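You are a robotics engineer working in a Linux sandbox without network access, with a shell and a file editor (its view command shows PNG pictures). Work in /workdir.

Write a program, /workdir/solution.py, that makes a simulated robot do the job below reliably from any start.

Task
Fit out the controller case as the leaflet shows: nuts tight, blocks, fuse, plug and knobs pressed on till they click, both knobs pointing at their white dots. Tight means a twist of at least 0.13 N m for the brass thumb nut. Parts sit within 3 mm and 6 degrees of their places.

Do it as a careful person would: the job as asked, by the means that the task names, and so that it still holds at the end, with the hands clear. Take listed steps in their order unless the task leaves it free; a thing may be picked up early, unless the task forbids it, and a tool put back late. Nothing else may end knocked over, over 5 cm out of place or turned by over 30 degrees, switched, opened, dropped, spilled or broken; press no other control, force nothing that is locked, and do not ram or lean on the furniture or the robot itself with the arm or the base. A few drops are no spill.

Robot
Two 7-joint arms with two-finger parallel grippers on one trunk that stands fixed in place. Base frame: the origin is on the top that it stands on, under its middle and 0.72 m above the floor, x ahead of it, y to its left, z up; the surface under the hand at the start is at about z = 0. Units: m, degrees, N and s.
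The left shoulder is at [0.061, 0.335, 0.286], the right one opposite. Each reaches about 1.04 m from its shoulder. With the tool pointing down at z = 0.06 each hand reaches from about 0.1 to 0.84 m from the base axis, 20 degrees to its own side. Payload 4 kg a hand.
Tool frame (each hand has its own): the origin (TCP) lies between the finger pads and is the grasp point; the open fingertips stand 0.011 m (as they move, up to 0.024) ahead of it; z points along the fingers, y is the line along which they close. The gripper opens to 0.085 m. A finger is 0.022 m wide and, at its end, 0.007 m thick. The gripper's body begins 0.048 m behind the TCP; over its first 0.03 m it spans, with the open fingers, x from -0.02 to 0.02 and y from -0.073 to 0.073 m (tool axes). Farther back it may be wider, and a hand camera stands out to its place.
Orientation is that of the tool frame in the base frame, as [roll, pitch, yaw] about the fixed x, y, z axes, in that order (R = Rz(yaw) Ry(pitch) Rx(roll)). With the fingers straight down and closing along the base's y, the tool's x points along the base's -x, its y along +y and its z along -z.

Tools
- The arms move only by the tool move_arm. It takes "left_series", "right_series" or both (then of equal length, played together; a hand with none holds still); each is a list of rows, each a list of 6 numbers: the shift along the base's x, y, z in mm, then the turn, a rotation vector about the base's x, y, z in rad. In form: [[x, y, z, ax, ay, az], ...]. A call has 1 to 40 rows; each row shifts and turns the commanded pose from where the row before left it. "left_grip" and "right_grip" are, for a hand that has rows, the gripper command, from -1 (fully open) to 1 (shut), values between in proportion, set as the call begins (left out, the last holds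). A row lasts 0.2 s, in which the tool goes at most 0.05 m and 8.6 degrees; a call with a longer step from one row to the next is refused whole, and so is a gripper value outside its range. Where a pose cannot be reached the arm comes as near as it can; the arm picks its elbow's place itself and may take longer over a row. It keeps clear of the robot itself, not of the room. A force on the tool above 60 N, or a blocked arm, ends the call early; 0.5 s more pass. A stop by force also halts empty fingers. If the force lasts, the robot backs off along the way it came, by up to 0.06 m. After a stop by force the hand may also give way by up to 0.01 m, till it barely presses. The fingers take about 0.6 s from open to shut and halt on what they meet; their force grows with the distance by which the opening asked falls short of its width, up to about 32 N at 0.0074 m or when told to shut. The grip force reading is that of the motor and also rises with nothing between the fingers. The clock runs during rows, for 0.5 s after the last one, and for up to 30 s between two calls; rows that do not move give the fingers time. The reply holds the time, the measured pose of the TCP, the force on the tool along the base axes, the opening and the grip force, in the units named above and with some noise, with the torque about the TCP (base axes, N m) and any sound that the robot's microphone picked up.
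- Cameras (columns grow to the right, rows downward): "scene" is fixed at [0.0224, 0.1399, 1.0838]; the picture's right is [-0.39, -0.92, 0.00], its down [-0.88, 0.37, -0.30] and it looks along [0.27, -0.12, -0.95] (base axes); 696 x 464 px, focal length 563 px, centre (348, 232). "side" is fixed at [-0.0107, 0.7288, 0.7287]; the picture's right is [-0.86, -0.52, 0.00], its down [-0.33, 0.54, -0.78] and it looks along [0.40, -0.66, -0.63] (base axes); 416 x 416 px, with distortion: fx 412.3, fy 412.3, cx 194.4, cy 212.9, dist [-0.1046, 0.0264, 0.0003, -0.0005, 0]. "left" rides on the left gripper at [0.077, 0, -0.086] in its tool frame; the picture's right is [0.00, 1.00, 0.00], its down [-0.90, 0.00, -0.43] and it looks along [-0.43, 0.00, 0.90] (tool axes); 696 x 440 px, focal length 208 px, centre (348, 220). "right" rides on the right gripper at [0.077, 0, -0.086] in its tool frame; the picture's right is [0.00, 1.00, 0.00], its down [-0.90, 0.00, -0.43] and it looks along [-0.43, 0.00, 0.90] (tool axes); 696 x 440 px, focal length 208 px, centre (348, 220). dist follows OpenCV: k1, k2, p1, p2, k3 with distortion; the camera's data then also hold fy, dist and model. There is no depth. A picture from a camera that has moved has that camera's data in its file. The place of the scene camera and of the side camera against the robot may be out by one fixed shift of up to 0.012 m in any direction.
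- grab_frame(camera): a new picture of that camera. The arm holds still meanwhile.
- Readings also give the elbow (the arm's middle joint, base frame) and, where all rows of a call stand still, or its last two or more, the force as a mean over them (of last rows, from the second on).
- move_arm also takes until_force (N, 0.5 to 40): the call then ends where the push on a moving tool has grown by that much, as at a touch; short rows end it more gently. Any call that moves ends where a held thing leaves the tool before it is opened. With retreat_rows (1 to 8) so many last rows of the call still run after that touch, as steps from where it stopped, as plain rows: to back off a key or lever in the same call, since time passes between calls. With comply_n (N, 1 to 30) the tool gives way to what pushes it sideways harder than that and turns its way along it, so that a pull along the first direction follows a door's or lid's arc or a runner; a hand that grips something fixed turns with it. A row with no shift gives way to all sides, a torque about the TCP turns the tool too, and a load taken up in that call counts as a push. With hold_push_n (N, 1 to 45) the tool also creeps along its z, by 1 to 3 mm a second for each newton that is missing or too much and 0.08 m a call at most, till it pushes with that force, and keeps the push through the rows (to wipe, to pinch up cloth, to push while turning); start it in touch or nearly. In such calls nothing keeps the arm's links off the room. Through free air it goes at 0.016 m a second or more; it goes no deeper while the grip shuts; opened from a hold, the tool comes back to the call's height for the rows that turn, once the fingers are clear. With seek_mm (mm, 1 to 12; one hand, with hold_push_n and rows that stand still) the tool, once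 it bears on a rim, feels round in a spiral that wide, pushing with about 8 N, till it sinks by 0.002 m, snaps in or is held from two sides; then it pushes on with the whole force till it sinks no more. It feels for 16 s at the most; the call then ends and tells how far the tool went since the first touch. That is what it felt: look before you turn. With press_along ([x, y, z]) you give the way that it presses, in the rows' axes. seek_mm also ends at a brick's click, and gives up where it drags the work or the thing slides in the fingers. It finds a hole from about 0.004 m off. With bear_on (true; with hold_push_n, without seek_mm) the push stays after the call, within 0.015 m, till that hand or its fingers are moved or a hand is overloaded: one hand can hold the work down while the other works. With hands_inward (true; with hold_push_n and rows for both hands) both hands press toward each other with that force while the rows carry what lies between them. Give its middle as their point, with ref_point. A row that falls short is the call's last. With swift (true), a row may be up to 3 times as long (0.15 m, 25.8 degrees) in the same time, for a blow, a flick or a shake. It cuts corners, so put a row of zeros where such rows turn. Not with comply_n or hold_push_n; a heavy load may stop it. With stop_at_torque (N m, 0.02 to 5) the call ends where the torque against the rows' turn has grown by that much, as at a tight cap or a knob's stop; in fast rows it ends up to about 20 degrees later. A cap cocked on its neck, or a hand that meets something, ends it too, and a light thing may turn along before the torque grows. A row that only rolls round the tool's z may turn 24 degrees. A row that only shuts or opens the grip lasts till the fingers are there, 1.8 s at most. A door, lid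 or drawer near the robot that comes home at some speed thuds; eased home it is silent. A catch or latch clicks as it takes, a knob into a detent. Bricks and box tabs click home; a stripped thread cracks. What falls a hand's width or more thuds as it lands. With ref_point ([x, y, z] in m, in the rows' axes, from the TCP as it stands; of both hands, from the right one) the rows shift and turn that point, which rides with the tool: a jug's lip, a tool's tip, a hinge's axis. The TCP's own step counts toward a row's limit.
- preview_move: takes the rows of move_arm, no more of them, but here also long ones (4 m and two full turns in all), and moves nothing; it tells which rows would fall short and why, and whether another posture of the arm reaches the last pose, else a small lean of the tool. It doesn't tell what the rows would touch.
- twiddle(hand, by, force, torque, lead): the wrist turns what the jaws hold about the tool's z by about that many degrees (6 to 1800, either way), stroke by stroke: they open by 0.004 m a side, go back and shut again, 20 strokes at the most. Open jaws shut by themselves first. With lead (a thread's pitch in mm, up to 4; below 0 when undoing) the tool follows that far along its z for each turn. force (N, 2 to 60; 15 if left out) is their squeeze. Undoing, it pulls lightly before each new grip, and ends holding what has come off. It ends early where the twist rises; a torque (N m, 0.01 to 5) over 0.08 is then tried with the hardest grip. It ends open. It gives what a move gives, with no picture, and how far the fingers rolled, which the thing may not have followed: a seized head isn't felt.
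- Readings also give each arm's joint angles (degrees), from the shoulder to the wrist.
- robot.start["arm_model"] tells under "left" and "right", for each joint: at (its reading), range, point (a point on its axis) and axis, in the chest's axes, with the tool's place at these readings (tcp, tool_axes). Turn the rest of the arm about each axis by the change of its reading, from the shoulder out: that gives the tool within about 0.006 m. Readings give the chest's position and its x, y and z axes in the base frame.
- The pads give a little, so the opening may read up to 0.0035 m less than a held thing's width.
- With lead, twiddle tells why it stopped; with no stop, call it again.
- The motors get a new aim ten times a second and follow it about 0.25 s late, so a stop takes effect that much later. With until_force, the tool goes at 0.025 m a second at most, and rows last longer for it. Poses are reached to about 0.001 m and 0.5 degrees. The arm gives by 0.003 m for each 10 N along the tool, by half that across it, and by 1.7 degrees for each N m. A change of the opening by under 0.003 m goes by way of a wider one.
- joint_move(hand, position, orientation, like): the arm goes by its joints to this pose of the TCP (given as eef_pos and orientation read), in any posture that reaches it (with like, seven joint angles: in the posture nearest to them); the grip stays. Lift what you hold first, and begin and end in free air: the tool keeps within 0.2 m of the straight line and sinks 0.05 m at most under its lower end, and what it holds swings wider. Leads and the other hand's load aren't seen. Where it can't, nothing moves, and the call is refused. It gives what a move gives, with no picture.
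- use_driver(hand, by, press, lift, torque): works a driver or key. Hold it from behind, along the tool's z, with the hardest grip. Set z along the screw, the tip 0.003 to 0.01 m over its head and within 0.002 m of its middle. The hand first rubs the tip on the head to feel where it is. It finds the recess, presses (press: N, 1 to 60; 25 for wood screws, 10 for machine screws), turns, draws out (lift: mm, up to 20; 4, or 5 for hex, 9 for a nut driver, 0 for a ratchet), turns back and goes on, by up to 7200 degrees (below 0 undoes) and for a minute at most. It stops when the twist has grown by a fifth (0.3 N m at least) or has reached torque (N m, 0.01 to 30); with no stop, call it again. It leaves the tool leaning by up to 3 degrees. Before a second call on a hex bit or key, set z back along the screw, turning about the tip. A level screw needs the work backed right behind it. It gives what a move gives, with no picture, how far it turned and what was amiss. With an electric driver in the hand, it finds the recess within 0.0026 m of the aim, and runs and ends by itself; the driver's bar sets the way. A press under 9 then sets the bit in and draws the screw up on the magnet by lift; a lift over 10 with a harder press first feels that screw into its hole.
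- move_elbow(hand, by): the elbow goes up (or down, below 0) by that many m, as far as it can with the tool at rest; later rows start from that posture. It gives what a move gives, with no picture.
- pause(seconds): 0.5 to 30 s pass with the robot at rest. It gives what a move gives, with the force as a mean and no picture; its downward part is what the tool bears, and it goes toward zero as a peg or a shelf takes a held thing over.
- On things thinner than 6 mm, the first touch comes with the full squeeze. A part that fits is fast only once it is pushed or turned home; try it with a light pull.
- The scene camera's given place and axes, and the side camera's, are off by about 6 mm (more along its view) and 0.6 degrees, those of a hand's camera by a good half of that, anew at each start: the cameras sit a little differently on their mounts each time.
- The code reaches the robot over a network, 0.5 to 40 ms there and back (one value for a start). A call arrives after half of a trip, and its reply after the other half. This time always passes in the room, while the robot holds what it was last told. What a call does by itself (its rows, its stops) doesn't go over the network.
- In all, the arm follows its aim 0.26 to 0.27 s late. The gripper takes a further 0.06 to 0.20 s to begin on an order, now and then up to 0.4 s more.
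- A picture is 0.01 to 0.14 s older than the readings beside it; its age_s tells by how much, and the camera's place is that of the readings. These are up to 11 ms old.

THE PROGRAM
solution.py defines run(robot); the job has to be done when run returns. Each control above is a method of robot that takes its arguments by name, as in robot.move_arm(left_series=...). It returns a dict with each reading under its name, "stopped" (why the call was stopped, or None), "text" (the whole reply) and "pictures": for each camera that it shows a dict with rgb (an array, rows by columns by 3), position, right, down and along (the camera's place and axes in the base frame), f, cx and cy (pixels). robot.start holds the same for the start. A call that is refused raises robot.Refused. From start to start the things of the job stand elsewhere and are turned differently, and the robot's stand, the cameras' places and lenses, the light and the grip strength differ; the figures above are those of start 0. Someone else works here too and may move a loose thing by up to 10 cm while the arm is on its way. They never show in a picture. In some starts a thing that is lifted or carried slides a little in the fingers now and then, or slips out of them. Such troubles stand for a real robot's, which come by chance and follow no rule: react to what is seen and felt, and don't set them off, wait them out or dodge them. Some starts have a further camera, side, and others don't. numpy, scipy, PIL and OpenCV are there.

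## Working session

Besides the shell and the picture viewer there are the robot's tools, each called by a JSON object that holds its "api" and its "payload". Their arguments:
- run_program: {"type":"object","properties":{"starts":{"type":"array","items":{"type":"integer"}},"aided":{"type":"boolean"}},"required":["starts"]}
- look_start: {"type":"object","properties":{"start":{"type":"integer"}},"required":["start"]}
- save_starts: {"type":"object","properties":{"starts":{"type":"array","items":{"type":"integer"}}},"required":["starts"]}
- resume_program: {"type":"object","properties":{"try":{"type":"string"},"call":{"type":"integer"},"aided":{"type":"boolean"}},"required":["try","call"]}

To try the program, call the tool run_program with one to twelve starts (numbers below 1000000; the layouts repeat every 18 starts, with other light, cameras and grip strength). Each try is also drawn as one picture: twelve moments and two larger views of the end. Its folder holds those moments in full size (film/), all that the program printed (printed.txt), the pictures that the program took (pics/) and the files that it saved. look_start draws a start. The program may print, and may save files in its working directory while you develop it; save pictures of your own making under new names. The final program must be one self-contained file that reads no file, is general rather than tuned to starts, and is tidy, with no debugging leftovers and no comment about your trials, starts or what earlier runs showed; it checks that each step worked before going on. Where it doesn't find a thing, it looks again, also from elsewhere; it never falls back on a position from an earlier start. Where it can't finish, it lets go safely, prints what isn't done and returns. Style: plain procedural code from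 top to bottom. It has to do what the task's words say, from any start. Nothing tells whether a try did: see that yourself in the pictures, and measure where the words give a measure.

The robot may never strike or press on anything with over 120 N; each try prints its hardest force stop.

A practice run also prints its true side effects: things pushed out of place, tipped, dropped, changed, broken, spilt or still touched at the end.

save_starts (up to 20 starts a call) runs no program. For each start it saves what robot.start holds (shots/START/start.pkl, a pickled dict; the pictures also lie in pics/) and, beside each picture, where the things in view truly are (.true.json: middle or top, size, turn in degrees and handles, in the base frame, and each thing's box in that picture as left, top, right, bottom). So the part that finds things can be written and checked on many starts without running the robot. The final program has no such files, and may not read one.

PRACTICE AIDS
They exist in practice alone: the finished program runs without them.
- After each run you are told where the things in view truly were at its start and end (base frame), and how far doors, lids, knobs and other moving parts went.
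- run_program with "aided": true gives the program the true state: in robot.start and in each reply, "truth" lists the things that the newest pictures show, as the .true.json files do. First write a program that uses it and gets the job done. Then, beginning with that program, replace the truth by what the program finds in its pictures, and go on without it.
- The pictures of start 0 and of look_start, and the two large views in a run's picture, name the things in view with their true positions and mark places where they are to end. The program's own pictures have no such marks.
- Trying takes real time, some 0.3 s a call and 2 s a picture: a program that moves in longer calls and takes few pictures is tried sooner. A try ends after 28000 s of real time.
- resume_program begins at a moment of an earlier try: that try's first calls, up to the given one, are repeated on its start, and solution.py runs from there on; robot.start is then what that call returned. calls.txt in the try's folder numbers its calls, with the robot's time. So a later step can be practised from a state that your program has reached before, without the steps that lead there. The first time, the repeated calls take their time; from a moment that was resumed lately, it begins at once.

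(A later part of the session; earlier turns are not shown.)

```bash
cd /workdir; cat src/a_base.py src/b_arm.py
```

```text
"""Fit out the controller case: board, nuts, terminal blocks, fuse, knobs and plug.

Lengths are in mm, angles in degrees, and poses are 4 x 4 matrices in the base frame.
"""
import itertools
from types import SimpleNamespace

import cv2
import numpy as np
from scipy.optimize import least_squares, minimize
from scipy.spatial.transform import Rotation

inv = np.linalg.inv
norm = np.linalg.norm

# The case: origin on the bench under its middle, x away from the cable glands.
RIM = 78.0
CASE_HOLES = np.array([[x, y, RIM] for x in (-128.2, 128.2) for y in (-79.1, 79.1)])
SWITCH = np.array([-117.5, 57.0, 57.0])
FITTINGS = [((-164, -66, 0), (-140, -40, 54)), ((-171, -40, 0), (-140, 35, 61)),
            ((-168, 44, 0), (-140, 72, 58)), ((-134, 48, 0), (-108, 84, 60))]
FITTINGS += [((x - 10, y - 11, 0), (x + 10, y + 11, 4)) for x in (-105, 105) for y in (-101, 101)]
BOARD_SEAT = (10.0, 0.0, 34.0)
BENCH = [(-30, -270), (-250, -220), (-290, 20), (-130, 230), (100, 230)]

# The board: origin in the middle of its upper face, x away from the green headers.
RINGS = np.array([[-40.0, y, 0] for y in (-45, 0, 45)])
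DOTS = np.array([[57.5, -50, 0], [7.5, -50, 0]])
SINK = (12.0, 0.0, 15.2)
COMPONENTS = [((-102, -78, -30), (102, 78, 1)), ((-1, 30, 0), (23, 69, 33)), ((86, 62, 0), (94, 70, 12)),
              ((66, -56, 0), (78, -44, 7)), ((16, -56, 0), (28, -44, 7)), ((69, -4, 0), (75, 4, 7)),
              ((63, 41, 0), (69, 55, 7)), ((-84, -68, 0), (-78, -36, 7)), ((-84, -11, 0), (-78, 11, 7)),
              ((-84, 36, 0), (-78, 68, 7))]

# Loose parts: origin in the middle; wire openings, pointer and lead face -x.
SIZE = {"nut": (18, 18, 15), "block4": (15, 38, 21), "block3": (15, 29, 21),
        "fuse": (13, 16, 22), "knob": (15, 15, 19), "plug": (13, 21, 18),
        "board": (34, 24, 36.6)}
ROUND = ("nut", "knob")
STEEPEST = {"nut": 2, "block4": 32, "block3": 32, "fuse": 32, "knob": 32, "plug": 47, "board": 32}

# The leaflet's steps after the board: part and the place of its middle on the board.
STEPS = [("nut", (-40, 0, 7.5)), ("nut", (-40, -45, 7.5)), ("nut", (-40, 45, 7.5)),
         ("block4", (-81, -52, 10.5)), ("block3", (-81, 0, 10.5)), ("block4", (-81, 52, 10.5)),
         ("fuse", (72, 0, 11)), ("knob", (72, -50, 16)), ("knob", (22, -50, 16)),
         ("plug", (66, 48, 9))]

SIDE = {"left": 1, "right": -1}
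HOVER = 140.0
TIGHT = 0.13

S = SimpleNamespace()


class Trouble(Exception):
    """An attempt went wrong; the step may be tried again."""


class Failure(Exception):
    """The job can't be finished."""


# ---------------------------------------------------------------- geometry

def shift(x=0.0, y=0.0, z=0.0):
    T = np.eye(4)
    T[:3, 3] = x, y, z
    return T


def turn(axis, angle):
    c, s = np.cos(np.radians(angle)), np.sin(np.radians(angle))
    i, j = {"x": (1, 2), "y": (2, 0), "z": (0, 1)}[axis]
    T = np.eye(4)
    T[i, i], T[i, j], T[j, i], T[j, j] = c, -s, s, c
    return T


def flat(x, y, yaw, z=0.0):
    return shift(x, y, z) @ turn("z", yaw)


def nudge(v):
    """The pose, or poses, of a shift v[:3] and a rotation vector v[3:]."""
    T = np.tile(np.eye(4), v.shape[:-1] + (1, 1))
    T[..., :3, 3], T[..., :3, :3] = v[..., :3], Rotation.from_rotvec(v[..., 3:], degrees=True).as_matrix()
    return T


def apply(T, points):
    return np.asarray(points, float) @ T[:3, :3].T + T[:3, 3]


def heading(v):
    return np.degrees(np.arctan2(v[1], v[0]))


def wrap(angle):
    return (angle + 180) % 360 - 180


def at_height(T, z):
    return shift(z=z - T[2, 3]) @ T


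def circle(radius, count, z=0.0):
    a = np.linspace(0, 2 * np.pi, count, endpoint=False)
    return np.c_[radius * np.cos(a), radius * np.sin(a), np.full(count, z)]


def grid(*axes):
    return np.stack(np.meshgrid(*axes, indexing="ij"), -1).reshape(-1, len(axes)).astype(float)


DOWN = turn("y", 180)


# ---------------------------------------------------------------- arm model

UPPER, FORE, WRIST = 420.8, 314.3, 309.5
LOW = np.array([-170, -120, -170, 8, -170, 12, -168])
HIGH = np.array([170, 120, 170, 143.5, 170, 114, 168])


def shoulder(hand):
    return np.array([60.0, 330.0 * SIDE[hand], 286.0])


def solve(hand, T):
    """Joint angles for a tool pose with the elbow up, or None."""
    s = SIDE[hand]
    w = T[:3, 3] - WRIST * T[:3, 2] - shoulder(hand)
    d = norm(w)
    if not abs(UPPER - FORE) < d < UPPER + FORE:
        return None
    q4 = np.degrees(np.arccos((d * d - UPPER ** 2 - FORE ** 2) / (2 * UPPER * FORE)))
    q2 = np.degrees(np.arccos(w[2] / d) - np.arccos((UPPER ** 2 + d * d - FORE ** 2) / (2 * UPPER * d)))
    W = turn("y", -q2 - q4) @ turn("z", -heading(w)) @ T @ turn("z", 180)
    q5 = heading(W[:2, 2])
    W = turn("z", -q5) @ W
    q6 = heading((W[2, 2], W[0, 2]))
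    q = np.array([-s * heading(w), q2, 0, q4, s * q5, q6, s * heading((W[1, 1], W[1, 0]))])
    return q if (q >= LOW).all() and (q <= HIGH).all() else None


def links(hand, q):
    """Elbow, wrist and tool pose at these joint angles."""
    s = SIDE[hand]
    E = shift(*shoulder(hand)) @ turn("z", -s * q[0]) @ turn("y", q[1]) @ shift(z=UPPER)
    W = E @ turn("z", s * q[2]) @ turn("y", q[3]) @ shift(z=FORE)
    T = W @ turn("z", s * q[4]) @ turn("y", q[5]) @ turn("z", s * q[6] + 180) @ shift(z=WRIST)
    return E[:3, 3], W[:3, 3], T


def gripper(gap):
    """Balls (x, y, z, radius) in the tool frame that outline the hand at this opening."""
    g = gap / 2
    rows = [(24, g + 7, 11), (17, g + 7, 11), (16, g + 14, 11), (6, g + 14, 11), (-4, g + 14, 11),
            (-14, g + 14, 11), (-21, g + 30, 19), (-36, g * 0.7 + 42, 19), (-52, g * 0.4 + 55, 19),
            (-70, 66, 19)]
    balls = [(a * half, b * y, z, 0) for z, outer, half in rows for y in (g, outer)
             for a in (-1, 0, 1) for b in (-1, 1)]
    balls += [(0, 0, -85, 40), (77, 0, -92, 26), (-36, 0, -100, 26), (52, 22, -150, 38), (52, -22, -150, 38)]
    balls += [(0, 0, -z, 46) for z in (125, 165, 205, 245, 285)]
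    return np.array(balls, float)


def box(T, low, high, upright_cylinder=False):
    low, high = np.array(low, float), np.array(high, float)
    return inv(T @ shift(*(low + high) / 2)), (high - low) / 2, upright_cylinder


def thing_boxes(thing):
    half = np.array(SIZE[thing.kind]) / 2
    found = [box(thing.T, -half, half, thing.kind in ROUND)]
    if thing.kind == "board":
        found += [box(thing.T @ inv(shift(*SINK)), low, high) for low, high in COMPONENTS]
    return found


def outline(kind):
    """Balls in a part's own frame that outline it."""
    if kind == "board":
        points = grid(np.linspace(-101, 101, 9), np.linspace(-77, 77, 7), [-3]) - SINK
    elif kind in ROUND:
        points = np.vstack([circle(SIZE[kind][0] / 2, 8, z * SIZE[kind][2] / 2) for z in (-1, 1)])
    else:
        points = grid((-0.5, 0.5), np.linspace(-0.5, 0.5, 5), (-0.5, 0.5)) * SIZE[kind]
    return np.c_[points, np.zeros(len(points))]


def fixtures(more=()):
    """Boxes for the robot's stand, the case, the leaflet, the walls and what is fitted."""
    eye = np.eye(4)
    found = [box(eye, (-100, -26, 0), (62, 26, 102)), box(eye, (-47, -47, 0), (47, 47, 45), True),
             box(shift(-5, 0, 100) @ turn("y", -14), (-22, -22, 0), (22, 22, 900), True)]
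    for name in SIDE:
        found.append(box(shift(*shoulder(name)), (-48, -48, -286), (48, 48, -90), True))
        found.append(box(shift(*shoulder(name)), (-68, -68, -90), (68, 68, 60), True))
    if S.case is not None:
        for s in (-1, 1):
            found.append(box(S.case @ shift(y=87 * s), (-134, -3, 0), (134, 3, RIM)))
            found.append(box(S.case @ shift(x=136.5 * s), (-3, -85, 0), (3, 85, RIM)))
            fence = max(680 + 120 * s, max(s * apply(inv(S.case), shoulder(name))[1] for name in SIDE) + 220)
            found.append(box(S.case @ shift(y=s * (fence + 300)), (-2000, -300, 0), (2000, 300, 2000)))
        found.append(box(S.case, (450, -2000, 0), (900, 2000, 2000)))
        found += [box(S.case, low, high) for low, high in FITTINGS]
        leaflet, half = (S.case @ shift(150), 320) if S.leaflet is None else (S.leaflet, 212)
        found.append(box(leaflet @ turn("y", 27), (0, -half, -20), (150, half, 300)))
    found += [piece for thing in S.fitted for piece in thing_boxes(thing)]
    return [np.array(column) for column in zip(*found, *more)]


def obstacles(hand, but=None):
    """Boxes for all that this hand has to keep off when its turn comes, leaving out one thing."""
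    found = [piece for thing in S.things if thing is not but for piece in thing_boxes(thing)]
    other = "left" if hand == "right" else "right"
    elbow, wrist, tool = links(other, S.rest[other] if other == S.working else joints(other))
    for a, b, r in ((shoulder(other), elbow, 65), (elbow, wrist, 60), (wrist, tool[:3, 3], 95)):
        along = flat(*a[:2], heading(b - a), a[2]) @ turn("y", heading(((b - a)[2], norm((b - a)[:2]))))
        found.append(box(along, (-r, -r, -50), (r, r, norm(b - a) + 30), True))
    return fixtures(found)


def distance(balls, boxes):
    """The least distance between any of the balls and any of the boxes."""
    frames, half, cylinder = boxes
    p = np.abs(balls[:, :3] @ frames[:, :3, :3].transpose(0, 2, 1) + frames[:, None, :3, 3])
    p[cylinder, :, 0] = np.hypot(p[cylinder, :, 0], p[cylinder, :, 1])
    p[cylinder, :, 1] = 0
    p -= half[:, None]
    return (norm(np.maximum(p, 0), axis=2) + np.minimum(p.max(2), 0) - balls[:, 3]).min()


def carried(T, balls):
    return np.c_[apply(T, balls[:, :3]), balls[:, 3]]


def clearance(hand, q, balls, boxes):
    """The room left round the hand and forearm; thick parts count with a margin."""
    elbow, wrist, tool = links(hand, q)
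    forearm = np.c_[np.linspace(elbow, wrist, 6), np.full(6, 52)]
    balls = np.vstack([carried(tool, balls), forearm])
    balls[balls[:, 3] > 0, 3] += 6
    return min(distance(balls, boxes), (balls[:, 2] - balls[:, 3]).min() + 10)


# ---------------------------------------------------------------- moving

def act(name, **arguments):
    try:
        S.reply = getattr(S.robot, name)(**arguments)
    except S.robot.Refused as refusal:
        raise Trouble(f"{name} was refused: {refusal}")
    S.clicked = S.clicked or any(line.startswith("heard") and ("snap" in line or "click" in line)
                                 for line in S.reply["text"].splitlines())
    thing = S.held
    if thing is not None and opening(S.working) < thing.gap - 6:
        S.aim[S.working] = where(S.working)
        thing.T, S.held = at_height(where(S.working) @ thing.grasp, 10), None
        grip(S.working, thing.gap)
        raise Trouble(f"the {thing.kind} slipped out of the fingers")
    return S.reply["stopped"]


def where(hand):
    T = shift(*np.array(S.reply[hand + "_eef_pos"]) * 1000)
    T[:3, :3] = Rotation.from_euler("xyz", S.reply[hand + "_orientation"], degrees=True).as_matrix()
    return T


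def joints(hand):
    return np.array(S.reply[hand + "_joint angles"])


def opening(hand):
    return S.reply[hand + "_finger_gap"] * 1000


def rows(hand, series, **options):
    """Play rows, and keep track of the commanded pose."""
    stopped = act("move_arm", **{hand + "_series": np.array(series, float).tolist()}, **options)
    if stopped or options.get("hold_push_n"):
        S.aim[hand] = where(hand)
    else:
        for row in series:
            S.aim[hand][:3, 3] += row[:3]
            S.aim[hand][:3, :3] = Rotation.from_rotvec(row[3:]).as_matrix() @ S.aim[hand][:3, :3]
    return stopped


def slide(hand, by, step=20.0, **options):
    count = min(40, max(1, int(np.ceil(norm(by) / step))))
    return rows(hand, [np.r_[np.array(by) / count, 0, 0, 0]] * count, **options)


def roll(hand, angle, step, **options):
    """Turn the tool about its own axis, clockwise as seen from behind it."""
    count = max(1, int(np.ceil(abs(angle) / step)))
    return rows(hand, [np.r_[0, 0, 0, S.aim[hand][:3, 2] * np.radians(angle / count)]] * count, **options)


def grip(hand, gap):
    rows(hand, [np.zeros(6)], **{hand + "_grip": float(np.clip(1 - gap / 42.5, -1, 1))})


def swing(hand, q):
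    """Go by the joints to this posture."""
    T = links(hand, q)[2]
    stopped = act("joint_move", hand=hand, position=(T[:3, 3] / 1000).tolist(), like=q.tolist(),
                  orientation=Rotation.from_matrix(T[:3, :3]).as_euler("xyz", degrees=True).tolist())
    S.aim[hand] = where(hand) if stopped else T
    if stopped:
        raise Trouble(f"the {hand} arm was stopped: {stopped}")


def step_to(hand, T):
    q = solve(hand, T)
    if q is None:
        raise Trouble(f"a pose is beyond the {hand} arm")
    swing(hand, q)


def route(hand, start, goal, balls, boxes, tries=0):
    """Postures that lead clear of everything from start to goal, or None; the last tries are random detours."""
    up = np.array([0, -1, 0, 0, 0, 0.5, 0])
    need = min(15, clearance(hand, start, balls, boxes) - 2, clearance(hand, goal, balls, boxes) - 2)
    middle = (start + goal) / 2
    ahead = [np.array([np.clip(q[0], -45, 45), 10, 0, 95, 0, 75, q[6]]) for q in (start, middle, goal)]
    detours = [[], [middle + 8 * up], [middle + 20 * up], [start + 15 * up, goal + 15 * up], ahead[1:2], ahead[::2],
               [start + 30 * up, goal + 30 * up], [start + 15 * up, ahead[1], goal + 15 * up]]
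    for i in range(tries):
        near = np.random.normal([start, middle, goal], (20, 15, 0, 20, 0, 10, 20))
        detours.append([np.clip(q, LOW + 1, HIGH - 1) for q in (near[:1], near[2:], near[::2], near)[i % 4]])
    for via in detours:
        stops = [start] + via + [goal]
        if all(links(hand, q)[2][2, 3] > HOVER - 26 for q in via) and all(
                clearance(hand, q, balls, boxes) >= need for a, b in zip(stops, stops[1:])
                for q in np.linspace(a, b, 3 + int(np.abs(b - a).max() / 5))):
            return stops[1:]
    return None


def travel(hand, T, load=None):
    """Go through free air to T; load is the thing in the hand."""
    balls = gripper(opening(hand))
    if load is not None:
        balls = np.vstack([balls, carried(load.grasp, outline(load.kind))])
    goal = solve(hand, T)
    stops = None if goal is None else route(hand, joints(hand), goal, balls, obstacles(hand, load), 1000)
    if stops is None:
        raise Trouble(f"no free way for the {hand} arm")
    for q in stops:
        swing(hand, q)


def rise(hand):
    height = where(hand)[2, 3]
    if height < HOVER - 26:
        slide(hand, (0, 0, HOVER - height))


def rest_posture(hand):
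    """The arm folded up beside its base, as far outward as there is room."""
    boxes = obstacles(hand)
    postures = [np.array([-outward, 5, 0, 112, 0, 63, 0]) for outward in (60, 45, 30, 15, 0)]
    return next((q for q in postures if clearance(hand, q, gripper(85), boxes) > 10), joints(hand))


def park(hand):
    rise(hand)
    q = np.r_[S.rest[hand][:6], np.clip(joints(hand)[6], -160, 160)]
    if clearance(hand, q, gripper(85), obstacles(hand)) < 5:
        q = S.rest[hand]
    if np.abs(q - joints(hand)).max() > 3:
        travel(hand, links(hand, q)[2])


def take_turn(hand):
    """Let this arm work, with the other one out of its way."""
    if S.working != hand:
        park("left" if hand == "right" else "right")
        S.working = hand
```

```bash
cd /workdir; cat src/c_look.py src/c_see.py src/d_shape.py
```

```text
# ---------------------------------------------------------------- taking pictures

LENS = np.array([77.0, 0.0, -86.0])


def take_picture(hand):
    """A view from this hand's camera, once the arm has settled."""
    act("pause", seconds=0.5)
    return view_of(S.robot.grab_frame(camera=hand)["pictures"][hand], hand)


def in_sight(eye, target, boxes):
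    ray = np.linspace(target + (0, 0, 12), eye, 50)[3:]
    return distance(np.c_[ray, np.zeros(len(ray))], boxes) > 0


def vantage(hand, eyes, target, yaws):
    """The cost and pose of the handiest way to see the target with the camera at one of the eyes."""
    boxes, balls, now = obstacles(hand), gripper(85), joints(hand)
    options = []
    for eye in eyes:
        if target[2] < 50 and not in_sight(eye, target, boxes):
            continue
        for yaw, lean in itertools.product(yaws, (0, 20, 40, -20)):
            T = turn("z", yaw) @ turn("y", -lean) @ DOWN
            T[:3, 3] = eye - T[:3, :3] @ LENS
            x, y, z = T[:3, :3].T @ (target - eye)
            if T[2, 3] > HOVER - 25 and -0.45 < x / z < 0.15 and abs(y) < 0.8 * z:
                q = solve(hand, T)
                if q is not None and abs(q[4]) < 70:
                    options.append((np.abs(q - now).max() + abs(lean) + norm(target - eye) / 2, q, T))
    for cost, q, T in sorted(options, key=lambda option: option[0]):
        if clearance(hand, q, balls, boxes) > 15 and route(hand, now, q, balls, boxes):
            return cost + 70 * (hand != S.working), T
    return np.inf, None


def look(target, eyes, hands, yaws=range(0, 360, 30)):
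    """A view of the target from one of the eyes, or None if no hand gets there."""
    (_, T), hand = min(((vantage(hand, eyes, target, yaws), hand) for hand in hands), key=lambda pair: pair[0][0])
    if T is None:
        return None
    try:
        take_turn(hand)
        rise(hand)
        travel(hand, T)
    except Trouble as trouble:
        print(f"looking: {trouble}")
        return None
    return take_picture(hand)


def look_around(target, heights, count):
    """Up to count views of the target from well different directions."""
    start = np.random.uniform(0, 45)
    eyes = np.vstack([apply(flat(*target[:2], start), circle(radius * height, 8, height))
                      for radius in (0.3, 0.55, 0.85) for height in heights])
    views = []
    while len(views) < count:
        view = look(target, eyes, [views[0].hand] if views else S.hands)
        view = view or look(target, eyes, S.hands)
        if view is None:
            break
        views.append(view)
        rays, taken = eyes - target, camera(view)[:3, 3] - target
        eyes = eyes[rays @ taken < np.cos(np.radians(25)) * norm(rays, axis=1) * norm(taken)]
    return views


# ---------------------------------------------------------------- pictures

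def view_of(picture, hand=None):
    """A picture with its camera. A hand's camera is placed by the tool's reading, and its fingers are masked."""
    given = shift(*np.array(picture["position"]) * 1000)
    given[:3, :3] = np.transpose([picture["right"], picture["down"], picture["along"]])
    rgb = picture["rgb"][:360 if hand else None].astype(np.float32)
    view = SimpleNamespace(rgb=rgb, given=given, hand=hand, f=picture["f"], free=np.ones(rgb.shape[:2], np.float32),
                           centre=np.float32([picture["cx"], picture["cy"]]) - 0.5, hues={}, key=None)
    if hand:
        view.given = where(hand) @ shift(*LENS) @ turn("y", -25.5) @ turn("z", 90)
        balls = gripper(opening(hand))
        for side in (-1, 1):
            finger = balls[(balls[:, 3] == 0) & (balls[:, 1] * side >= 0), :3]
            for piece in (finger[finger[:, 2] > -25], finger[finger[:, 2] < -10]):
                hull = cv2.convexHull(project(view, apply(where(hand), piece)).astype(np.int32))
                cv2.fillConvexPoly(view.free, hull, 0)
        view.free = cv2.erode(view.free, np.ones((7, 7)))
    return view


def camera(view):
    return view.given @ S.mount[view.hand]


def project(view, points):
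    T = camera(view)
    p = (points - T[:3, 3]) @ T[:3, :3]
    return p[..., :2] / np.maximum(p[..., 2:], 1e-3) * view.f + view.centre


def ground(view, pixels, z):
    """Where the rays through these pixels meet the level plane at height z."""
    T = camera(view)
    rays = (np.asarray(pixels) - view.centre) / view.f @ T[:3, :2].T + T[:3, 2]
    return T[:3, 3] + rays * (z - T[2, 3]) / np.minimum(rays[..., 2:], -1e-3)


def sample(image, pixels):
    """The image's values at a 2-D array of pixel positions; zero outside."""
    pixels = np.clip(pixels, -9, 9999).astype(np.float32)
    return cv2.remap(image, pixels[..., 0], pixels[..., 1], cv2.INTER_LINEAR)


def plane(T, half_x, half_y, step):
    """A raster of points in the x-y plane of a frame, x along its columns."""
    x, y = np.meshgrid(np.arange(-half_x, half_x + step / 2, step), np.arange(-half_y, half_y + step / 2, step))
    return apply(T, np.stack([x, y, 0 * x], -1))


def sweep(feature, points, step, pattern, half, yaws):
    """The best score and flat pose of a pattern(x, y) on a feature map over a raster of points."""
    best = (-np.inf, None)
    for yaw in yaws:
        local = plane(turn("z", -yaw), half, half, step)
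        template = pattern(local[..., 0], local[..., 1]).astype(np.float32)
        _, score, _, (i, j) = cv2.minMaxLoc(cv2.matchTemplate(feature, template, cv2.TM_CCORR))
        if score > best[0]:
            x, y, z = points[j + len(local) // 2, i + len(local) // 2]
            best = (score, flat(x, y, yaw, z))
    return best



# ---------------------------------------------------------------- the case

def rim_pattern(x, y):
    d = np.abs(np.maximum(np.abs(x) - 136.5, np.abs(y) - 87))
    line, beside = d < 3.5, (d > 7) & (d < 16)
    return line / line.sum() - beside / beside.sum()


def guess_case(views):
    """The pose of the likeliest rim, a bright line in the blue channel, with the dark glands at its -x end; or None."""
    points, guesses = plane(shift(450, 0, RIM), 600, 900, 3), []
    for view in views:
        pixels = project(view, points)
        blue = np.log(sample(view.rgb[..., 2], pixels) + 20)
        ridge = np.clip(cv2.morphologyEx(blue, cv2.MORPH_TOPHAT, np.ones((5, 5))), 0, 0.25)
        ridge *= cv2.erode(sample(view.free, pixels), np.ones((5, 5)))
        guesses.append(sweep(ridge, points, 3, rim_pattern, 183, np.arange(-90, 90, 2)))
    score, T = max(guesses, key=lambda guess: guess[0])
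    dark = np.vstack([grid((-165, -155), range(-60, 30, 8), [45]), grid((-125, -118), (58, 66), [50])])
    ends, lighter = apply(at_height(T, 0), [dark, dark * (-1, -1, 1)]), 0
    for view in views:
        light = np.log(sample(view.rgb, project(view, ends)) + 20).mean(2)
        lighter += ((light[1] - light[0]) * sample(view.free, project(view, ends)).min(0)).sum()
    return None if score < 0.05 else at_height(T, 0) @ turn("z", 180 * (lighter < 0))


def hole_in(view, T, reach):
    """The pixel of a lid screw hole near the origin of T, or None."""
    step, size = 0.4, 5.2
    pixels = project(view, plane(T, size + reach, size + reach, step))
    n = len(pixels) // 2
    if sample(view.free, pixels)[n - 6:n + 7, n - 6:n + 7].min() < 1:
        return None
    template = blur((norm(plane(np.eye(4), size, size, step), axis=2) >= 2.6).astype(np.float32), 1.5)
    match = cv2.matchTemplate(sample(view.rgb.sum(2), pixels), template, cv2.TM_CCOEFF_NORMED)
    _, score, _, (i, j) = cv2.minMaxLoc(match)
    if score < 0.65 or min(i, j) == 0 or max(i, j) == len(match) - 1:
        return None
    fine = [(c - a) / (2 * (2 * b - a - c) + 1e-9) for a, b, c in (match[j, i - 1:i + 2], match[j - 1:j + 2, i])]
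    return project(view, apply(T, np.r_[(np.array([i, j]) + fine) * step - reach, 0]))


def calibrate(views, case):
    """Fit the cameras' true seats on the hands, and the case's pose, to the four lid screw holes."""
    x = np.r_[case[:2, 3], heading(case[:2, 0]), np.zeros(12)]

    def residuals(x):
        S.mount["left"], S.mount["right"] = nudge(x[3:].reshape(2, 6))
        return np.concatenate([project(view, apply(flat(*x[:3]), hole)) - pixel for view, hole, pixel in seen]
                              + [x[3:] / np.tile(np.repeat((27, 2.7), 3), 2)])

    S.mount.update(left=np.eye(4), right=np.eye(4))
    for reach, scale in ((16, 3), (6, 0.5), (2, 0.2)):
        seen = [(view, hole, hole_in(view, flat(*x[:3]) @ shift(*hole), reach)) for view in views for hole in CASE_HOLES]
        seen = [sighting for sighting in seen if sighting[2] is not None]
        if any(sum(view.hand == hand for view, _, _ in seen) < 8 for hand in S.hands):
            return None
        x = least_squares(residuals, x, loss="soft_l1", f_scale=scale).x
    return flat(*x[:3]) if np.median(np.abs(residuals(x))) < 0.4 else None


# ---------------------------------------------------------------- shapes

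def edges(corners, left, right, sharp=1, tone=0, step=2.5):
    """Samples along a line of corners: place, run, normals of the faces on either side, and looks.

    A line that isn't sharp shows only on the outline; tone is 1 where its left is the brighter side.
    """
    samples = []
    for a, b in zip(corners, corners[1:]):
        a, run, count = np.array(a), np.subtract(b, a), int(np.ceil(norm(np.subtract(b, a)) / step))
        outward = np.cross(run / norm(run), left) if right is None else right
        samples += [np.r_[a + run * (i + 0.5) / count, run / count, left, outward, sharp, tone, 1]
                    for i in range(count)]
    return np.array(samples)


def ring(corners):
    return np.vstack([corners, corners[:1]])


def oblong(x, y):
    return np.array([[x, -y, 0], [x, y, 0], [-x, y, 0], [-x, -y, 0]]) / 2


def prism(corners, low, high, ribs=1.0, step=2.5):
    """The edges of an upright prism; ribs tells how much those between its sides show."""
    sides = np.cross(np.diff(ring(corners), axis=0), (0, 0, 1))
    sides /= norm(sides, axis=1, keepdims=True)
    return np.vstack([edges(ring(corners + (0, 0, high)), (0, 0, 1), None, step=step),
                      edges(ring(corners + (0, 0, low))[::-1], (0, 0, -1), None, step=step)]
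                     + [edges([p + (0, 0, low), p + (0, 0, high)], sides[i - 1], sides[i], ribs, 0, step)
                        for i, p in enumerate(corners)])


def mark(corners, T, tone, step=2.5, weight=1.0):
    """The border of a brighter (tone 1) or darker (tone -1) patch in the x-y plane of T."""
    return edges(apply(T, ring(corners)), T[:3, 2], T[:3, 2], weight, tone, step)


def band(corners, z, tone):
    """The line round a prism above which it is brighter."""
    normals = np.cross(np.diff(ring(corners), axis=0), (0, 0, 1))
    return np.vstack([edges(ring(corners)[i:i + 2] + (0, 0, z), n / norm(n), n / norm(n), 1, tone)
                      for i, n in enumerate(normals)])


def underside(z):
    return shift(z=z) @ turn("x", 180)


def block_shape(ways):
    length = 9.2 * ways + 1
    pieces = [prism(oblong(15, length), -10.5, 10.5), mark(oblong(8.4, length - 5), underside(-10.5), -1)]
    for y in 9.2 * (np.arange(ways) - (ways - 1) / 2):
        pieces.append(mark(circle(2.7, 8), shift(0, y, 10.5), 1))
        pieces += [mark(oblong(5, 5), shift(7.5 * s, y, 4) @ turn("y", 90 * s), -1) for s in (-1, 1)]
    return pieces


def nut_shape():
    collar = prism(circle(5.9, 12), -7.5, -3.5, 0)
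    collar[:, 14] = 0.35
    return [prism(circle(8.8, 20), -3.2, 7.5, 0.4, 3), collar[collar[:, 2] < -4],
            mark(circle(2.6, 8), shift(z=7.5), -1, weight=2.5), mark(circle(2.6, 8), underside(-7.5), -1, weight=2.5)]


def knob_shape():
    rim = ring(circle(5.3, 16, 9.5) * (-1, -1, 1))[1:-1]
    return [prism(circle(7.1, 16), -9.5, 9.5, 0, 3), band(circle(7.1, 16), 8, 1),
            edges(rim, (0, 0, 1), (0, 0, 1), 1, -1), mark(circle(3, 8), underside(-9.5), -1),
            edges([(-5.5, -0.9, 9.5), (0, -0.9, 9.5), (0, 0.9, 9.5), (-5.5, 0.9, 9.5)], (0, 0, 1), (0, 0, 1), 1, 1, 1)]


def board_shape():
    pieces = [edges(ring(oblong(203, 155)), (0, 0, 1), (0, 0, -1), step=8)]
    pieces += [mark(circle(7, 12), shift(*p), 1, 4) for p in RINGS]
    pieces += [mark(circle(2.85, 8), shift(*p), 1) for p in DOTS]
    pieces += [mark(oblong(7, 22.6 if y == 0 else 32), shift(-81, y, 7.7), 1, 4) for y in (-52, 0, 52)]
    pieces += [mark(circle(8, 12), shift(x, y, 33), 1, 4) for x, y in ((14, 39), (8, 60))]
    return [piece - np.r_[SINK, np.zeros(12)] for piece in pieces]


SHAPE = {kind: np.vstack(pieces).astype(np.float32) for kind, pieces in {
    "block4": block_shape(4), "block3": block_shape(3), "nut": nut_shape(), "knob": knob_shape(),
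    "fuse": [prism(oblong(13, 16), -11, 11), band(oblong(13, 16), 8, 1), mark(oblong(1.8, 9), shift(z=11), -1),
             mark(oblong(7, 10), underside(-11), -1)],
    "plug": [prism(oblong(13, 21), -9, 9), mark(oblong(7, 15), underside(-9), -1)],
    "board": board_shape(),
    "leaflet": [edges(apply(turn("y", -63) @ shift(148.5), ring(oblong(297, 420))), turn("y", -63)[:3, 2],
                      -turn("y", -63)[:3, 2], step=12)]}.items()}


# ---------------------------------------------------------------- colours and edges in a picture

# Hues against the bench's wood, as log(red / green) and log(yellow / blue).
HUES = {"wood": (0, 0), "green": (-0.33, -0.14), "pink": (0.33, -0.12), "brass": (0.06, 0.3),
        "grey": (-0.06, -0.18), "blue": (-0.2, -0.36), "orange": (0.26, 0.18)}
PAINT = {"block4": ["green"], "block3": ["green"], "fuse": ["pink", "white", "black"], "nut": ["brass"],
         "knob": ["black", "white"], "plug": ["white", "black"], "board": ["blue"], "leaflet": ["white"]}
COLOURS = ("green", "pink", "brass", "black", "white")


def blur(image, sigma):
    return cv2.GaussianBlur(image, (0, 0), sigma)


def slopes(image):
    return [cv2.Sobel(image, cv2.CV_32F, *axis, scale=1 / 8) for axis in ((1, 0), (0, 1))]


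def tones(rgb):
    r, g, b = np.moveaxis(np.log(rgb + 15), -1, 0)
    return np.stack([(r + g + b) / 3, r - g, (r + g) / 2 - b], -1)


def learn_wood(views):
    """The colour of the bench beside the case, as this camera shows it."""
    points = apply(S.case, grid(np.arange(-150, 100, 10), np.r_[-260:-140:10, 150:260:10], [0]))[None]
    seen = [tones(sample(view.rgb, project(view, points)))[sample(view.free, project(view, points)) > 0.99]
            for view in views]
    S.wood[views[0].hand] = np.median(np.vstack(seen), axis=0)


def hues(view):
    """For each colour, how much each pixel looks like it, from 0 to 1."""
    if not view.hues:
        colour = tones(blur(view.rgb, 0.8)) - S.wood[view.hand]
        nearness = np.stack([-((colour[..., 1:] - np.float32(h)) ** 2).sum(2) / 0.012 for h in HUES.values()])
        nearness = np.exp(nearness - nearness.max(0))
        shares = dict(zip(HUES, nearness / nearness.sum(0)))
        wood = np.average(colour[..., 0], weights=shares["wood"] * view.free + 1e-6)
        shares["white"] = shares["grey"] * np.clip(1.6 + 3.5 * (colour[..., 0] - wood), 0, 1)
        shares["black"] = shares.pop("grey") - shares["white"]
        view.hues = {name: (255 * share + 0.5).astype(np.uint8) for name, share in shares.items()}
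    return view.hues


def hue(view, name):
    return hues(view)[name] / np.float32(255)


def window(view, p, radius):
    """The part of a view that shows what lies round a point."""
    pixels, size = project(view, p + grid(*[(-radius, radius)] * 3)), np.array(view.free.shape[::-1])
    low = np.clip(pixels.min(0), 0, size - 16).astype(int)
    high = np.clip(pixels.max(0), low + 16, size).astype(int)
    cut = np.s_[low[1]:high[1], low[0]:high[0]]
    return SimpleNamespace(**vars(view) | dict(rgb=view.rgb[cut], free=view.free[cut], centre=view.centre - low, key=None,
                                               hues={name: share[cut] for name, share in hues(view).items()}))


def edge_maps(view, kind, sigma):
    """Per pixel: the run of edges (as a doubled angle), the slope of brightness, and that of the kind's paint."""
    if view.key != (kind, sigma):
        x, y = slopes(blur(tones(view.rgb), 0.7) * np.float32([1, 1.2, 1.2]))
        energy = blur((x * x + y * y).sum(2), 2) + 0.02 ** 2
        run = np.dstack([(x * x - y * y).sum(2), 2 * (x * y).sum(2)]) / energy[..., None]
        run /= np.sqrt(norm(run, axis=2, keepdims=True) + 0.3)
        paint = slopes(blur(sum(hue(view, name) for name in PAINT[kind]), 0.7))
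        maps = np.dstack([run, x[..., 0] / np.sqrt(energy), y[..., 0] / np.sqrt(energy), 2 * paint[0], 2 * paint[1]])
        view.maps = np.dstack([blur(maps * view.free[..., None], sigma) * (1 + sigma) ** 0.5, view.free])
        view.key = (kind, sigma)
    return view.maps


def evidence(kind, poses, views, sigma):
    """For each pose, in mm a view: how much of the shape's edges the views bear out, is in view, and faces them."""
    shape, sums = SHAPE[kind], 0
    for view in views:
        T = (inv(camera(view)) @ poses).astype(np.float32)
        place, run = (T[:, :3, :3] @ shape[:, i:i + 3].T for i in (0, 3))
        place += T[:, :3, 3:]
        toward = -(T[:, :3, 3:] * T[:, :3, :3]).sum(1)
        toward /= norm(toward, axis=1, keepdims=True)
        left, right = toward @ shape[:, 6:9].T, toward @ shape[:, 9:12].T
        u, v = (place[:, i] / np.maximum(place[:, 2], 1) for i in (0, 1))
        du, dv = run[:, 0] - u * run[:, 2], run[:, 1] - v * run[:, 2]
        size = np.hypot(du, dv) + 1e-6
        du, dv = du / size, dv / size
        maps = np.moveaxis(sample(edge_maps(view, kind, sigma), np.stack([u, v], -1) * view.f + view.centre), -1, 0)
        rim = (left > 0).astype(np.float32) - (right > 0)
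        weight = np.abs(rim) + shape[:, 12] * np.clip(3 * np.minimum(left, right), 0, 1)
        weight *= np.minimum(size, 1.3 * norm(shape[:, 3:6], axis=1)) * (toward[:, 2:] <= shape[:, 14])
        plain = maps[0] * (dv * dv - du * du) - 2 * maps[1] * du * dv
        signed = shape[:, 13] * (maps[2] * dv - maps[3] * du) + rim * (maps[4] * dv - maps[5] * du)
        answer = plain * (1 - 0.7 * np.abs(shape[:, 13])) + signed
        sums = sums + np.array([weight * maps[6] * answer, weight * maps[6], weight]).sum(2)
    return sums / len(views)


def merit(kind, poses, views, sigma):
    borne_out, in_view, _ = evidence(kind, poses, views, sigma)
    return borne_out - 0.5 * in_view


def rated(kind, T, views):
    """A thing at this pose; its quality is about 1.3 where it truly is, and under 0.6 elsewhere."""
    borne_out, in_view, facing = evidence(kind, T[None], views, 0.5)[:, 0]
    return SimpleNamespace(kind=kind, T=T, merit=borne_out - 0.5 * in_view,
                           quality=borne_out / max(in_view, 0.55 * facing, 1))


def best_of(things):
    return max(things, key=lambda thing: thing.merit)


def polish(kind, T, views, spread, frame=np.eye(4), sigmas=(2, 1, 0.5)):
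    """The thing at the pose near T that fits best; spread tells how far to try along and about the frame's axes."""
    spread, count = np.array(spread, float), 20 * np.count_nonzero(spread)
    for sigma in np.repeat(sigmas, 3):
        steps = np.r_[np.zeros((1, 6)), np.random.normal(size=(count, 6)) * spread]
        pivot = shift(*T[:3, 3]) @ shift(*-frame[:3, 3]) @ frame
        scores = merit(kind, pivot @ nudge(steps) @ inv(pivot) @ T, views, sigma)
        T = pivot @ nudge(steps[np.argsort(scores)[-4:]].mean(0)) @ inv(pivot) @ T
        spread *= 0.72
    return rated(kind, T, views)
```

```bash
cd /workdir; cat src/d_think.py src/d_where.py src/f_main.py
```

```text
# ---------------------------------------------------------------- recognising things

def in_case(points, margin=0):
    return (np.abs(apply(inv(S.case), points)[..., :2]) < np.add((136.5, 87), margin)).all(-1)


def floor_at(points):
    """The height of what lies under these points: the bench, the case's floor, or the board in it."""
    on_board = (np.abs(apply(inv(S.case), points)[..., :2] - BOARD_SEAT[:2]) < (102, 85)).all(-1) & bool(S.fitted)
    return np.where(on_board, BOARD_SEAT[2], 21 * in_case(points))


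def shows(view, points):
    """Whether neither the fingers nor the case's walls hide these points."""
    eye, clear = camera(view)[:3, 3], sample(view.free, project(view, points)) > 0.99
    for z in (RIM, 55, 32):
        share = np.clip((z - points[..., 2:]) / (eye[2] - points[..., 2:]), 0, 1)
        clear &= in_case(points + share * (eye - points)) == in_case(points)
    return clear


def painted(views, points, colours, least=1):
    """For each colour, the share of the views that show it at each point, counted out of so many at least."""
    seen = [(view, shows(view, points), project(view, points)) for view in views]
    count = np.maximum(sum(clear for _, clear, _ in seen), least).astype(np.float32)
    return [sum(clear * sample(hue(view, name), pixels) for view, clear, pixels in seen) / count for name in colours]


def blobs(views, centre, reach, colours):
    """For each colour, the places round the centre with a small patch of it; first the plain ones on bare wood."""
    points = plane(shift(*centre[:2]), reach, reach, 3)
    points[..., 2] = floor_at(points) + 9
    free = np.ones(points.shape[:2], bool)
    for frame, half, _ in zip(*fixtures([piece for thing in S.things if thing.kind == "board"
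                                         for piece in thing_boxes(thing)])):
        free &= (np.abs(apply(frame, points)) > half + (3, 3, 6)).any(-1)
    found, (wood, *shares) = [], painted(views, points, ["wood", *colours])
    for share in shares:
        strength = (blur(share * free, 1.7) - 1.2 * blur(share * free, 7)) * free
        peaks = (strength == cv2.dilate(strength, np.ones((5, 5)))) & (strength > 0.07)
        found.append(points[peaks][np.argsort(-(strength * (0.1 + blur(wood, 7) ** 2))[peaks])])
    return found


def postures(kind):
    """The ways in which a part can rest, each as a list of poses on a floor at zero."""
    if kind in ROUND:
        ways = [(np.eye(4), 360 if kind == "knob" else 1), (turn("x", 180), 1), (turn("y", 90), 360)]
        ways += [(turn("y", 50), 360)] if kind == "nut" else []
    else:
        ways = [(np.eye(4), 180), (turn("x", 180), 180), (turn("y", 90), 360), (turn("x", 90), 360)]
    if kind == "plug":
        ways += [(turn(axis, 45), 360) for axis in "xy"]
    return [np.array([flat(0, 0, yaw, height_of(kind, R) / 2) @ R for yaw in range(start, min(start + 180, span), 12)])
            for R, span in ways for start in range(0, span, 180)]


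def right_way_round(part, views):
    """The part turned end for end where that fits better; a plug counts only with a lead leaving it."""
    options = [rated(part.kind, part.T @ turn(axis, angle), views) for axis, angle in zip("xxyz", (0, 180, 180, 180))]
    for option in options if part.kind == "plug" else ():
        lead = painted(views, apply(option.T, grid((-8, -10, -12, -14), [0], [4])[None]), ["orange"])[0].mean()
        option.merit += 100 * lead
        option.quality *= min(1, 0.5 + 5 * lead)
    return best_of(options)


def fit_part(kind, p, views):
    """The best-fitting part of this kind near a point: at rest on the floor, or else leaning."""
    steps, floor = np.linspace(-1, 1, 4) * (5 if "block" in kind else 3), floor_at(p)
    offsets = np.array([shift(*p[:2] + d, floor) for d in grid(steps, steps)])
    views = [window(view, p, 40) for view in views]
    starts = []
    for poses in postures(kind):
        poses = (offsets[:, None] @ poses).reshape(-1, 4, 4)
        scores = merit(kind, poses, views, 1.5)
        starts.append((scores.max(), poses[scores.argmax()]))
    fits = [polish(kind, T, views, (1.5, 1.5, 0, 0, 0, 6)) for _, T in sorted(starts, key=lambda start: -start[0])[:4]]
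    best = best_of(fits)
    if 0.4 < best.quality < 1.35 or kind == "plug":
        leaning = [polish(kind, shift(z=2) @ fit.T, views, (3, 3, 4, 12, 12, 8)) for fit in fits]
        best = best_of([best] + [fit for fit in leaning if fit.merit > 1.15 * best.merit + 8
                                 and fit.T[2, 3] - height_of(kind, fit.T) / 2 > floor - 3])
    return right_way_round(best, views)


def recognise(views, centre, wanted):
    """The loose parts near a point: all kinds close by, and those of the wanted kind's colour farther out too."""
    found = []
    for colour, places in zip(COLOURS, blobs(views, centre, 135, COLOURS)):
        kinds = [kind for kind in SIZE if PAINT[kind][0] == colour]
        for p in places[(wanted in kinds) | (norm((places - centre)[:, :2], axis=1) < 75) & ~in_case(places)][:10]:
            if not any(other.quality > 1.2 and (np.abs(apply(inv(other.T), p)) < np.divide(SIZE[other.kind], 2)).all()
                       for other in found):
                found += [fit_part(kind, p, views) for kind in kinds]
    parts = []
    for part in sorted(found, key=lambda part: -part.merit):
        alone = all(apart(part, other) > 13 for other in parts + S.fitted[1:])
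        if part.quality > 0.62 and alone and distance(np.r_[part.T[:3, 3], 2][None], fixtures()) > 0:
            parts.append(part)
    return parts


def apart(thing, other):
    return norm((thing.T - other.T)[:2, 3])


def board_pattern(x, y):
    d = np.maximum(np.abs(x) - 101.5, np.abs(y) - 77.5)
    inside, round_it = (d < 0) & (d > -25), (d > 0) & (d < 20)
    return inside / inside.sum() - round_it / round_it.sum()


def guess_board(views, centre, reach, z):
    """The level pose, up to half a turn, in which a board at this height covers the most blue."""
    points = plane(shift(*centre[:2], z), reach, reach, 4)
    return sweep(painted(views, points, ["blue"])[0], points, 4, board_pattern, 156, range(0, 180, 4))[1]


def fit_board(views, centre):
    """The best-fitting board round a point: flat on the bench, or else at any height and lean."""
    fits = []
    for z, spread in ((3, (5, 5, 0, 0, 0, 2)), (34, (8, 8, 8, 8, 8, 3)), (70, (8, 8, 12, 10, 10, 3))):
        T = guess_board(views, centre, 300, z)
        fits += [polish("board", T @ turn("z", flip) @ shift(*SINK), views, spread, sigmas=(4, 2, 1, 0.5))
                 for flip in (0, 180)]
        if best_of(fits).quality > 1.2:
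            break
    return best_of(fits)


def fit_leaflet(views):
    """The pose of the middle of the leaflet's lower edge, or None."""
    places = grid(range(130, 230, 6), range(-150, 151, 6), (-6, -3, 0, 3, 6))
    poses = np.array([S.case @ flat(*place) for place in places])
    views = [window(view, apply(S.case, (230, 0, 130)), 360) for view in views]
    scores = np.concatenate([merit("leaflet", batch, views, 2) for batch in np.array_split(poses, 10)])
    leaflet = polish("leaflet", poses[scores.argmax()], views, (3, 3, 0, 0, 0, 1.5))
    return leaflet.T if leaflet.merit > 60 else None


def trace_lead(views, centre):
    """Bring the points of the plug's lead near this place up to date."""
    cells = grid(*[np.arange(-70, 71, 2)] * 2, np.arange(2, 96, 2)).reshape(71, -1, 3) + np.r_[centre[:2], 0]
    found = cells[painted(views, cells, ["orange"], 2)[0] > 0.75]
    found = np.unique(np.round(found / 3) * 3, axis=0)
    S.lead = np.vstack([S.lead[(np.abs(S.lead - centre)[:, :2] > 50).any(1)],
                        found[norm(found - apply(S.case, SWITCH), axis=1) < 290]])


def clutter(views):
    """The places round the case that don't show as bare bench."""
    points = plane(shift(*S.case[:2, 3]), 600, 600, 5)
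    return points[blur(painted(views, points, ["wood"])[0], 1) < 0.6][:, :2]


def pointing(T, view):
    """A standing knob's pose with -x along its pointer, and how well its face matches."""
    local = plane(np.eye(4), 8, 8, 0.4)
    r, grey = norm(local, axis=2), view.rgb.sum(2)
    face = blur(((r > 5.3) & (r < 7.1) | (np.abs(local[..., 1]) < 0.9) & (local[..., 0] < 0)).astype(np.float32), 1.3)

    def mismatch(x):
        seen = sample(grey, project(view, apply(T @ flat(x[0], x[1], 10 * x[2], 9.5), local)))
        return -np.nan_to_num(np.corrcoef(seen[r < 6.4], face[r < 6.4])[0, 1])

    x = min(grid([0], [0], range(36)), key=mismatch)
    best = minimize(mismatch, x, method="Nelder-Mead", options={"initial_simplex": x + 0.4 * np.eye(4, 3), "xatol": 0.01})
    return T @ flat(*best.x[:2], 10 * best.x[2]), -best.fun


# ---------------------------------------------------------------- finding the work

def case_views(hand):
    """Views of the case from three heights, with the wrist turned both ways."""
    take_turn(hand)
    middle, yaw = apply(S.case, (0, 0, RIM)), heading(S.case[:2, 0])
    first = min((1, -1), key=lambda s: vantage(hand, [apply(S.case, (0, -20 * s, 290))], middle, [yaw + 90 * s])[0])
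    eyes = [(-60, -40, 400), (0, -20, 290), (0, -45, 226)]
    views = [look(middle, [apply(S.case, (x, y * s, z))], [hand], [yaw + 90 * s])
             for s, order in ((first, eyes), (-first, eyes[::-1])) for x, y, z in order]
    return [view for view in views if view]


def find_case():
    """Find the case, and calibrate on it the camera of each hand that reaches it."""
    views = [view_of(S.robot.start["pictures"][name], name if name in SIDE else None) for name in ("scene", *SIDE)]
    for y in (0, -300, 300, -150, 150):
        S.case = guess_case(views)
        views = []
        if S.case is not None:
            S.rest = {hand: rest_posture(hand) for hand in SIDE}
            near = [hand for hand in SIDE if norm((S.case[:3, 3] - shoulder(hand))[:2]) < 800]
            shots = {hand: case_views(hand) for hand in near}
            S.hands = [hand for hand in near if len(shots[hand]) > 3]
            views = [view for hand in S.hands for view in shots[hand]]
            case = calibrate(views, S.case) if views else None
            if case is not None:
                S.case = case
                for hand in S.hands:
                    learn_wood(shots[hand])
                return views[::3]
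        S.mount.update(left=np.eye(4), right=np.eye(4))
        S.hands = list(SIDE)
        views += look_around(np.array([400.0, y, RIM]), (450,), 2)
        views.append(view_of(S.robot.grab_frame(camera="scene")["pictures"]["scene"]))
    raise Failure("the case wasn't found")


def survey(spots, views):
    """Look over the bench at these places round the case, and note where parts may lie."""
    views += [view for spot in spots for view in look_around(apply(S.case, (*spot, 0)), (340,), 1)]
    if not views:
        raise Trouble("the bench can't be looked over")
    if not S.fitted:
        board = SimpleNamespace(kind="board", T=guess_board(views, S.case[:3, 3], 700, 3) @ shift(*SINK), quality=0)
        S.things = [board] + [thing for thing in S.things if thing.kind != "board"]
    if S.leaflet is None:
        S.leaflet = fit_leaflet(views)
    S.clutter = clutter(views)
    S.hints = {colour: list(places[:6]) for colour, places in zip(COLOURS, blobs(views, S.case[:3, 3], 540, COLOURS))}


def inspect(p, kind):
    """Look closely at a place and bring what is known of it up to date; gives the part of this kind there, or None."""
    views = look_around(p, (290,) if kind == "board" else (215, 280), 3)
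    if len(views) < 2:
        found = []
    elif kind == "board":
        found = [board for board in [fit_board(views, p)] if board.quality > 0.8]
    else:
        found = recognise(views, p, kind)
        trace_lead(views, p)
    S.hints = {colour: [q for q in places if norm((q - p)[:2]) > 30] for colour, places in S.hints.items()}
    S.things = found + [thing for thing in S.things if norm(thing.T[:2, 3] - p[:2]) > 40
                        and all(apart(thing, other) > 13 for other in found)]
    there = [thing for thing in found if thing.kind == kind and norm(thing.T[:2, 3] - p[:2]) < 40]
    return best_of(there) if there else None


def locate(kind):
    """A loose part of this kind, just looked at from all sides."""
    for _ in range(4):
        for _ in range(8):
            known = sorted((thing for thing in S.things if thing.kind == kind),
                           key=lambda thing: norm((thing.T - where(S.working))[:2, 3]) - 300 * min(thing.quality, 1))
            places = [thing.T[:3, 3] for thing in known] + S.hints.get(PAINT[kind][0], [])
            thing = inspect(places[0], kind) if places else None
            if thing is not None:
                return thing
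        survey(BENCH + [(-60, 0), (60, 0), (120, -230), (-100, 380)], [])
    raise Failure(f"no {kind} is to be seen")


# ---------------------------------------------------------------- the job

def run(robot):
    vars(S).update(robot=robot, reply=robot.start, clicked=False, working=None, held=None, case=None, leaflet=None,
                   things=[], fitted=[], lead=np.zeros((0, 3)), wood={},
                   mount={name: np.eye(4) for name in (None, *SIDE)})
    S.aim = {hand: where(hand) for hand in SIDE}
    S.rest = {hand: joints(hand) for hand in SIDE}
    try:
        survey(BENCH, find_case())
        board = S.case @ shift(*BOARD_SEAT)
        fit("board", board @ shift(*SINK))
        for kind, place in STEPS:
            if kind != "nut" and S.fitted[-1].kind == "nut":
                check_seat(S.fitted[0], board @ shift(*SINK))
                board = S.fitted[0].T @ inv(shift(*SINK))
            fit(kind, board @ shift(*place))
        print("The case is fitted out.")
    except (Failure, Trouble) as failure:
        steps = ["board"] + [kind for kind, _ in STEPS]
        print(f"Stopped because {failure}. Not fitted: {', '.join(steps[len(S.fitted):])}.")
    for step in ([recover] if S.held else []) + [lambda: park("left"), lambda: park("right")]:
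        try:
            step()
        except Trouble as trouble:
            print(f"Clearing away: {trouble}.")
```

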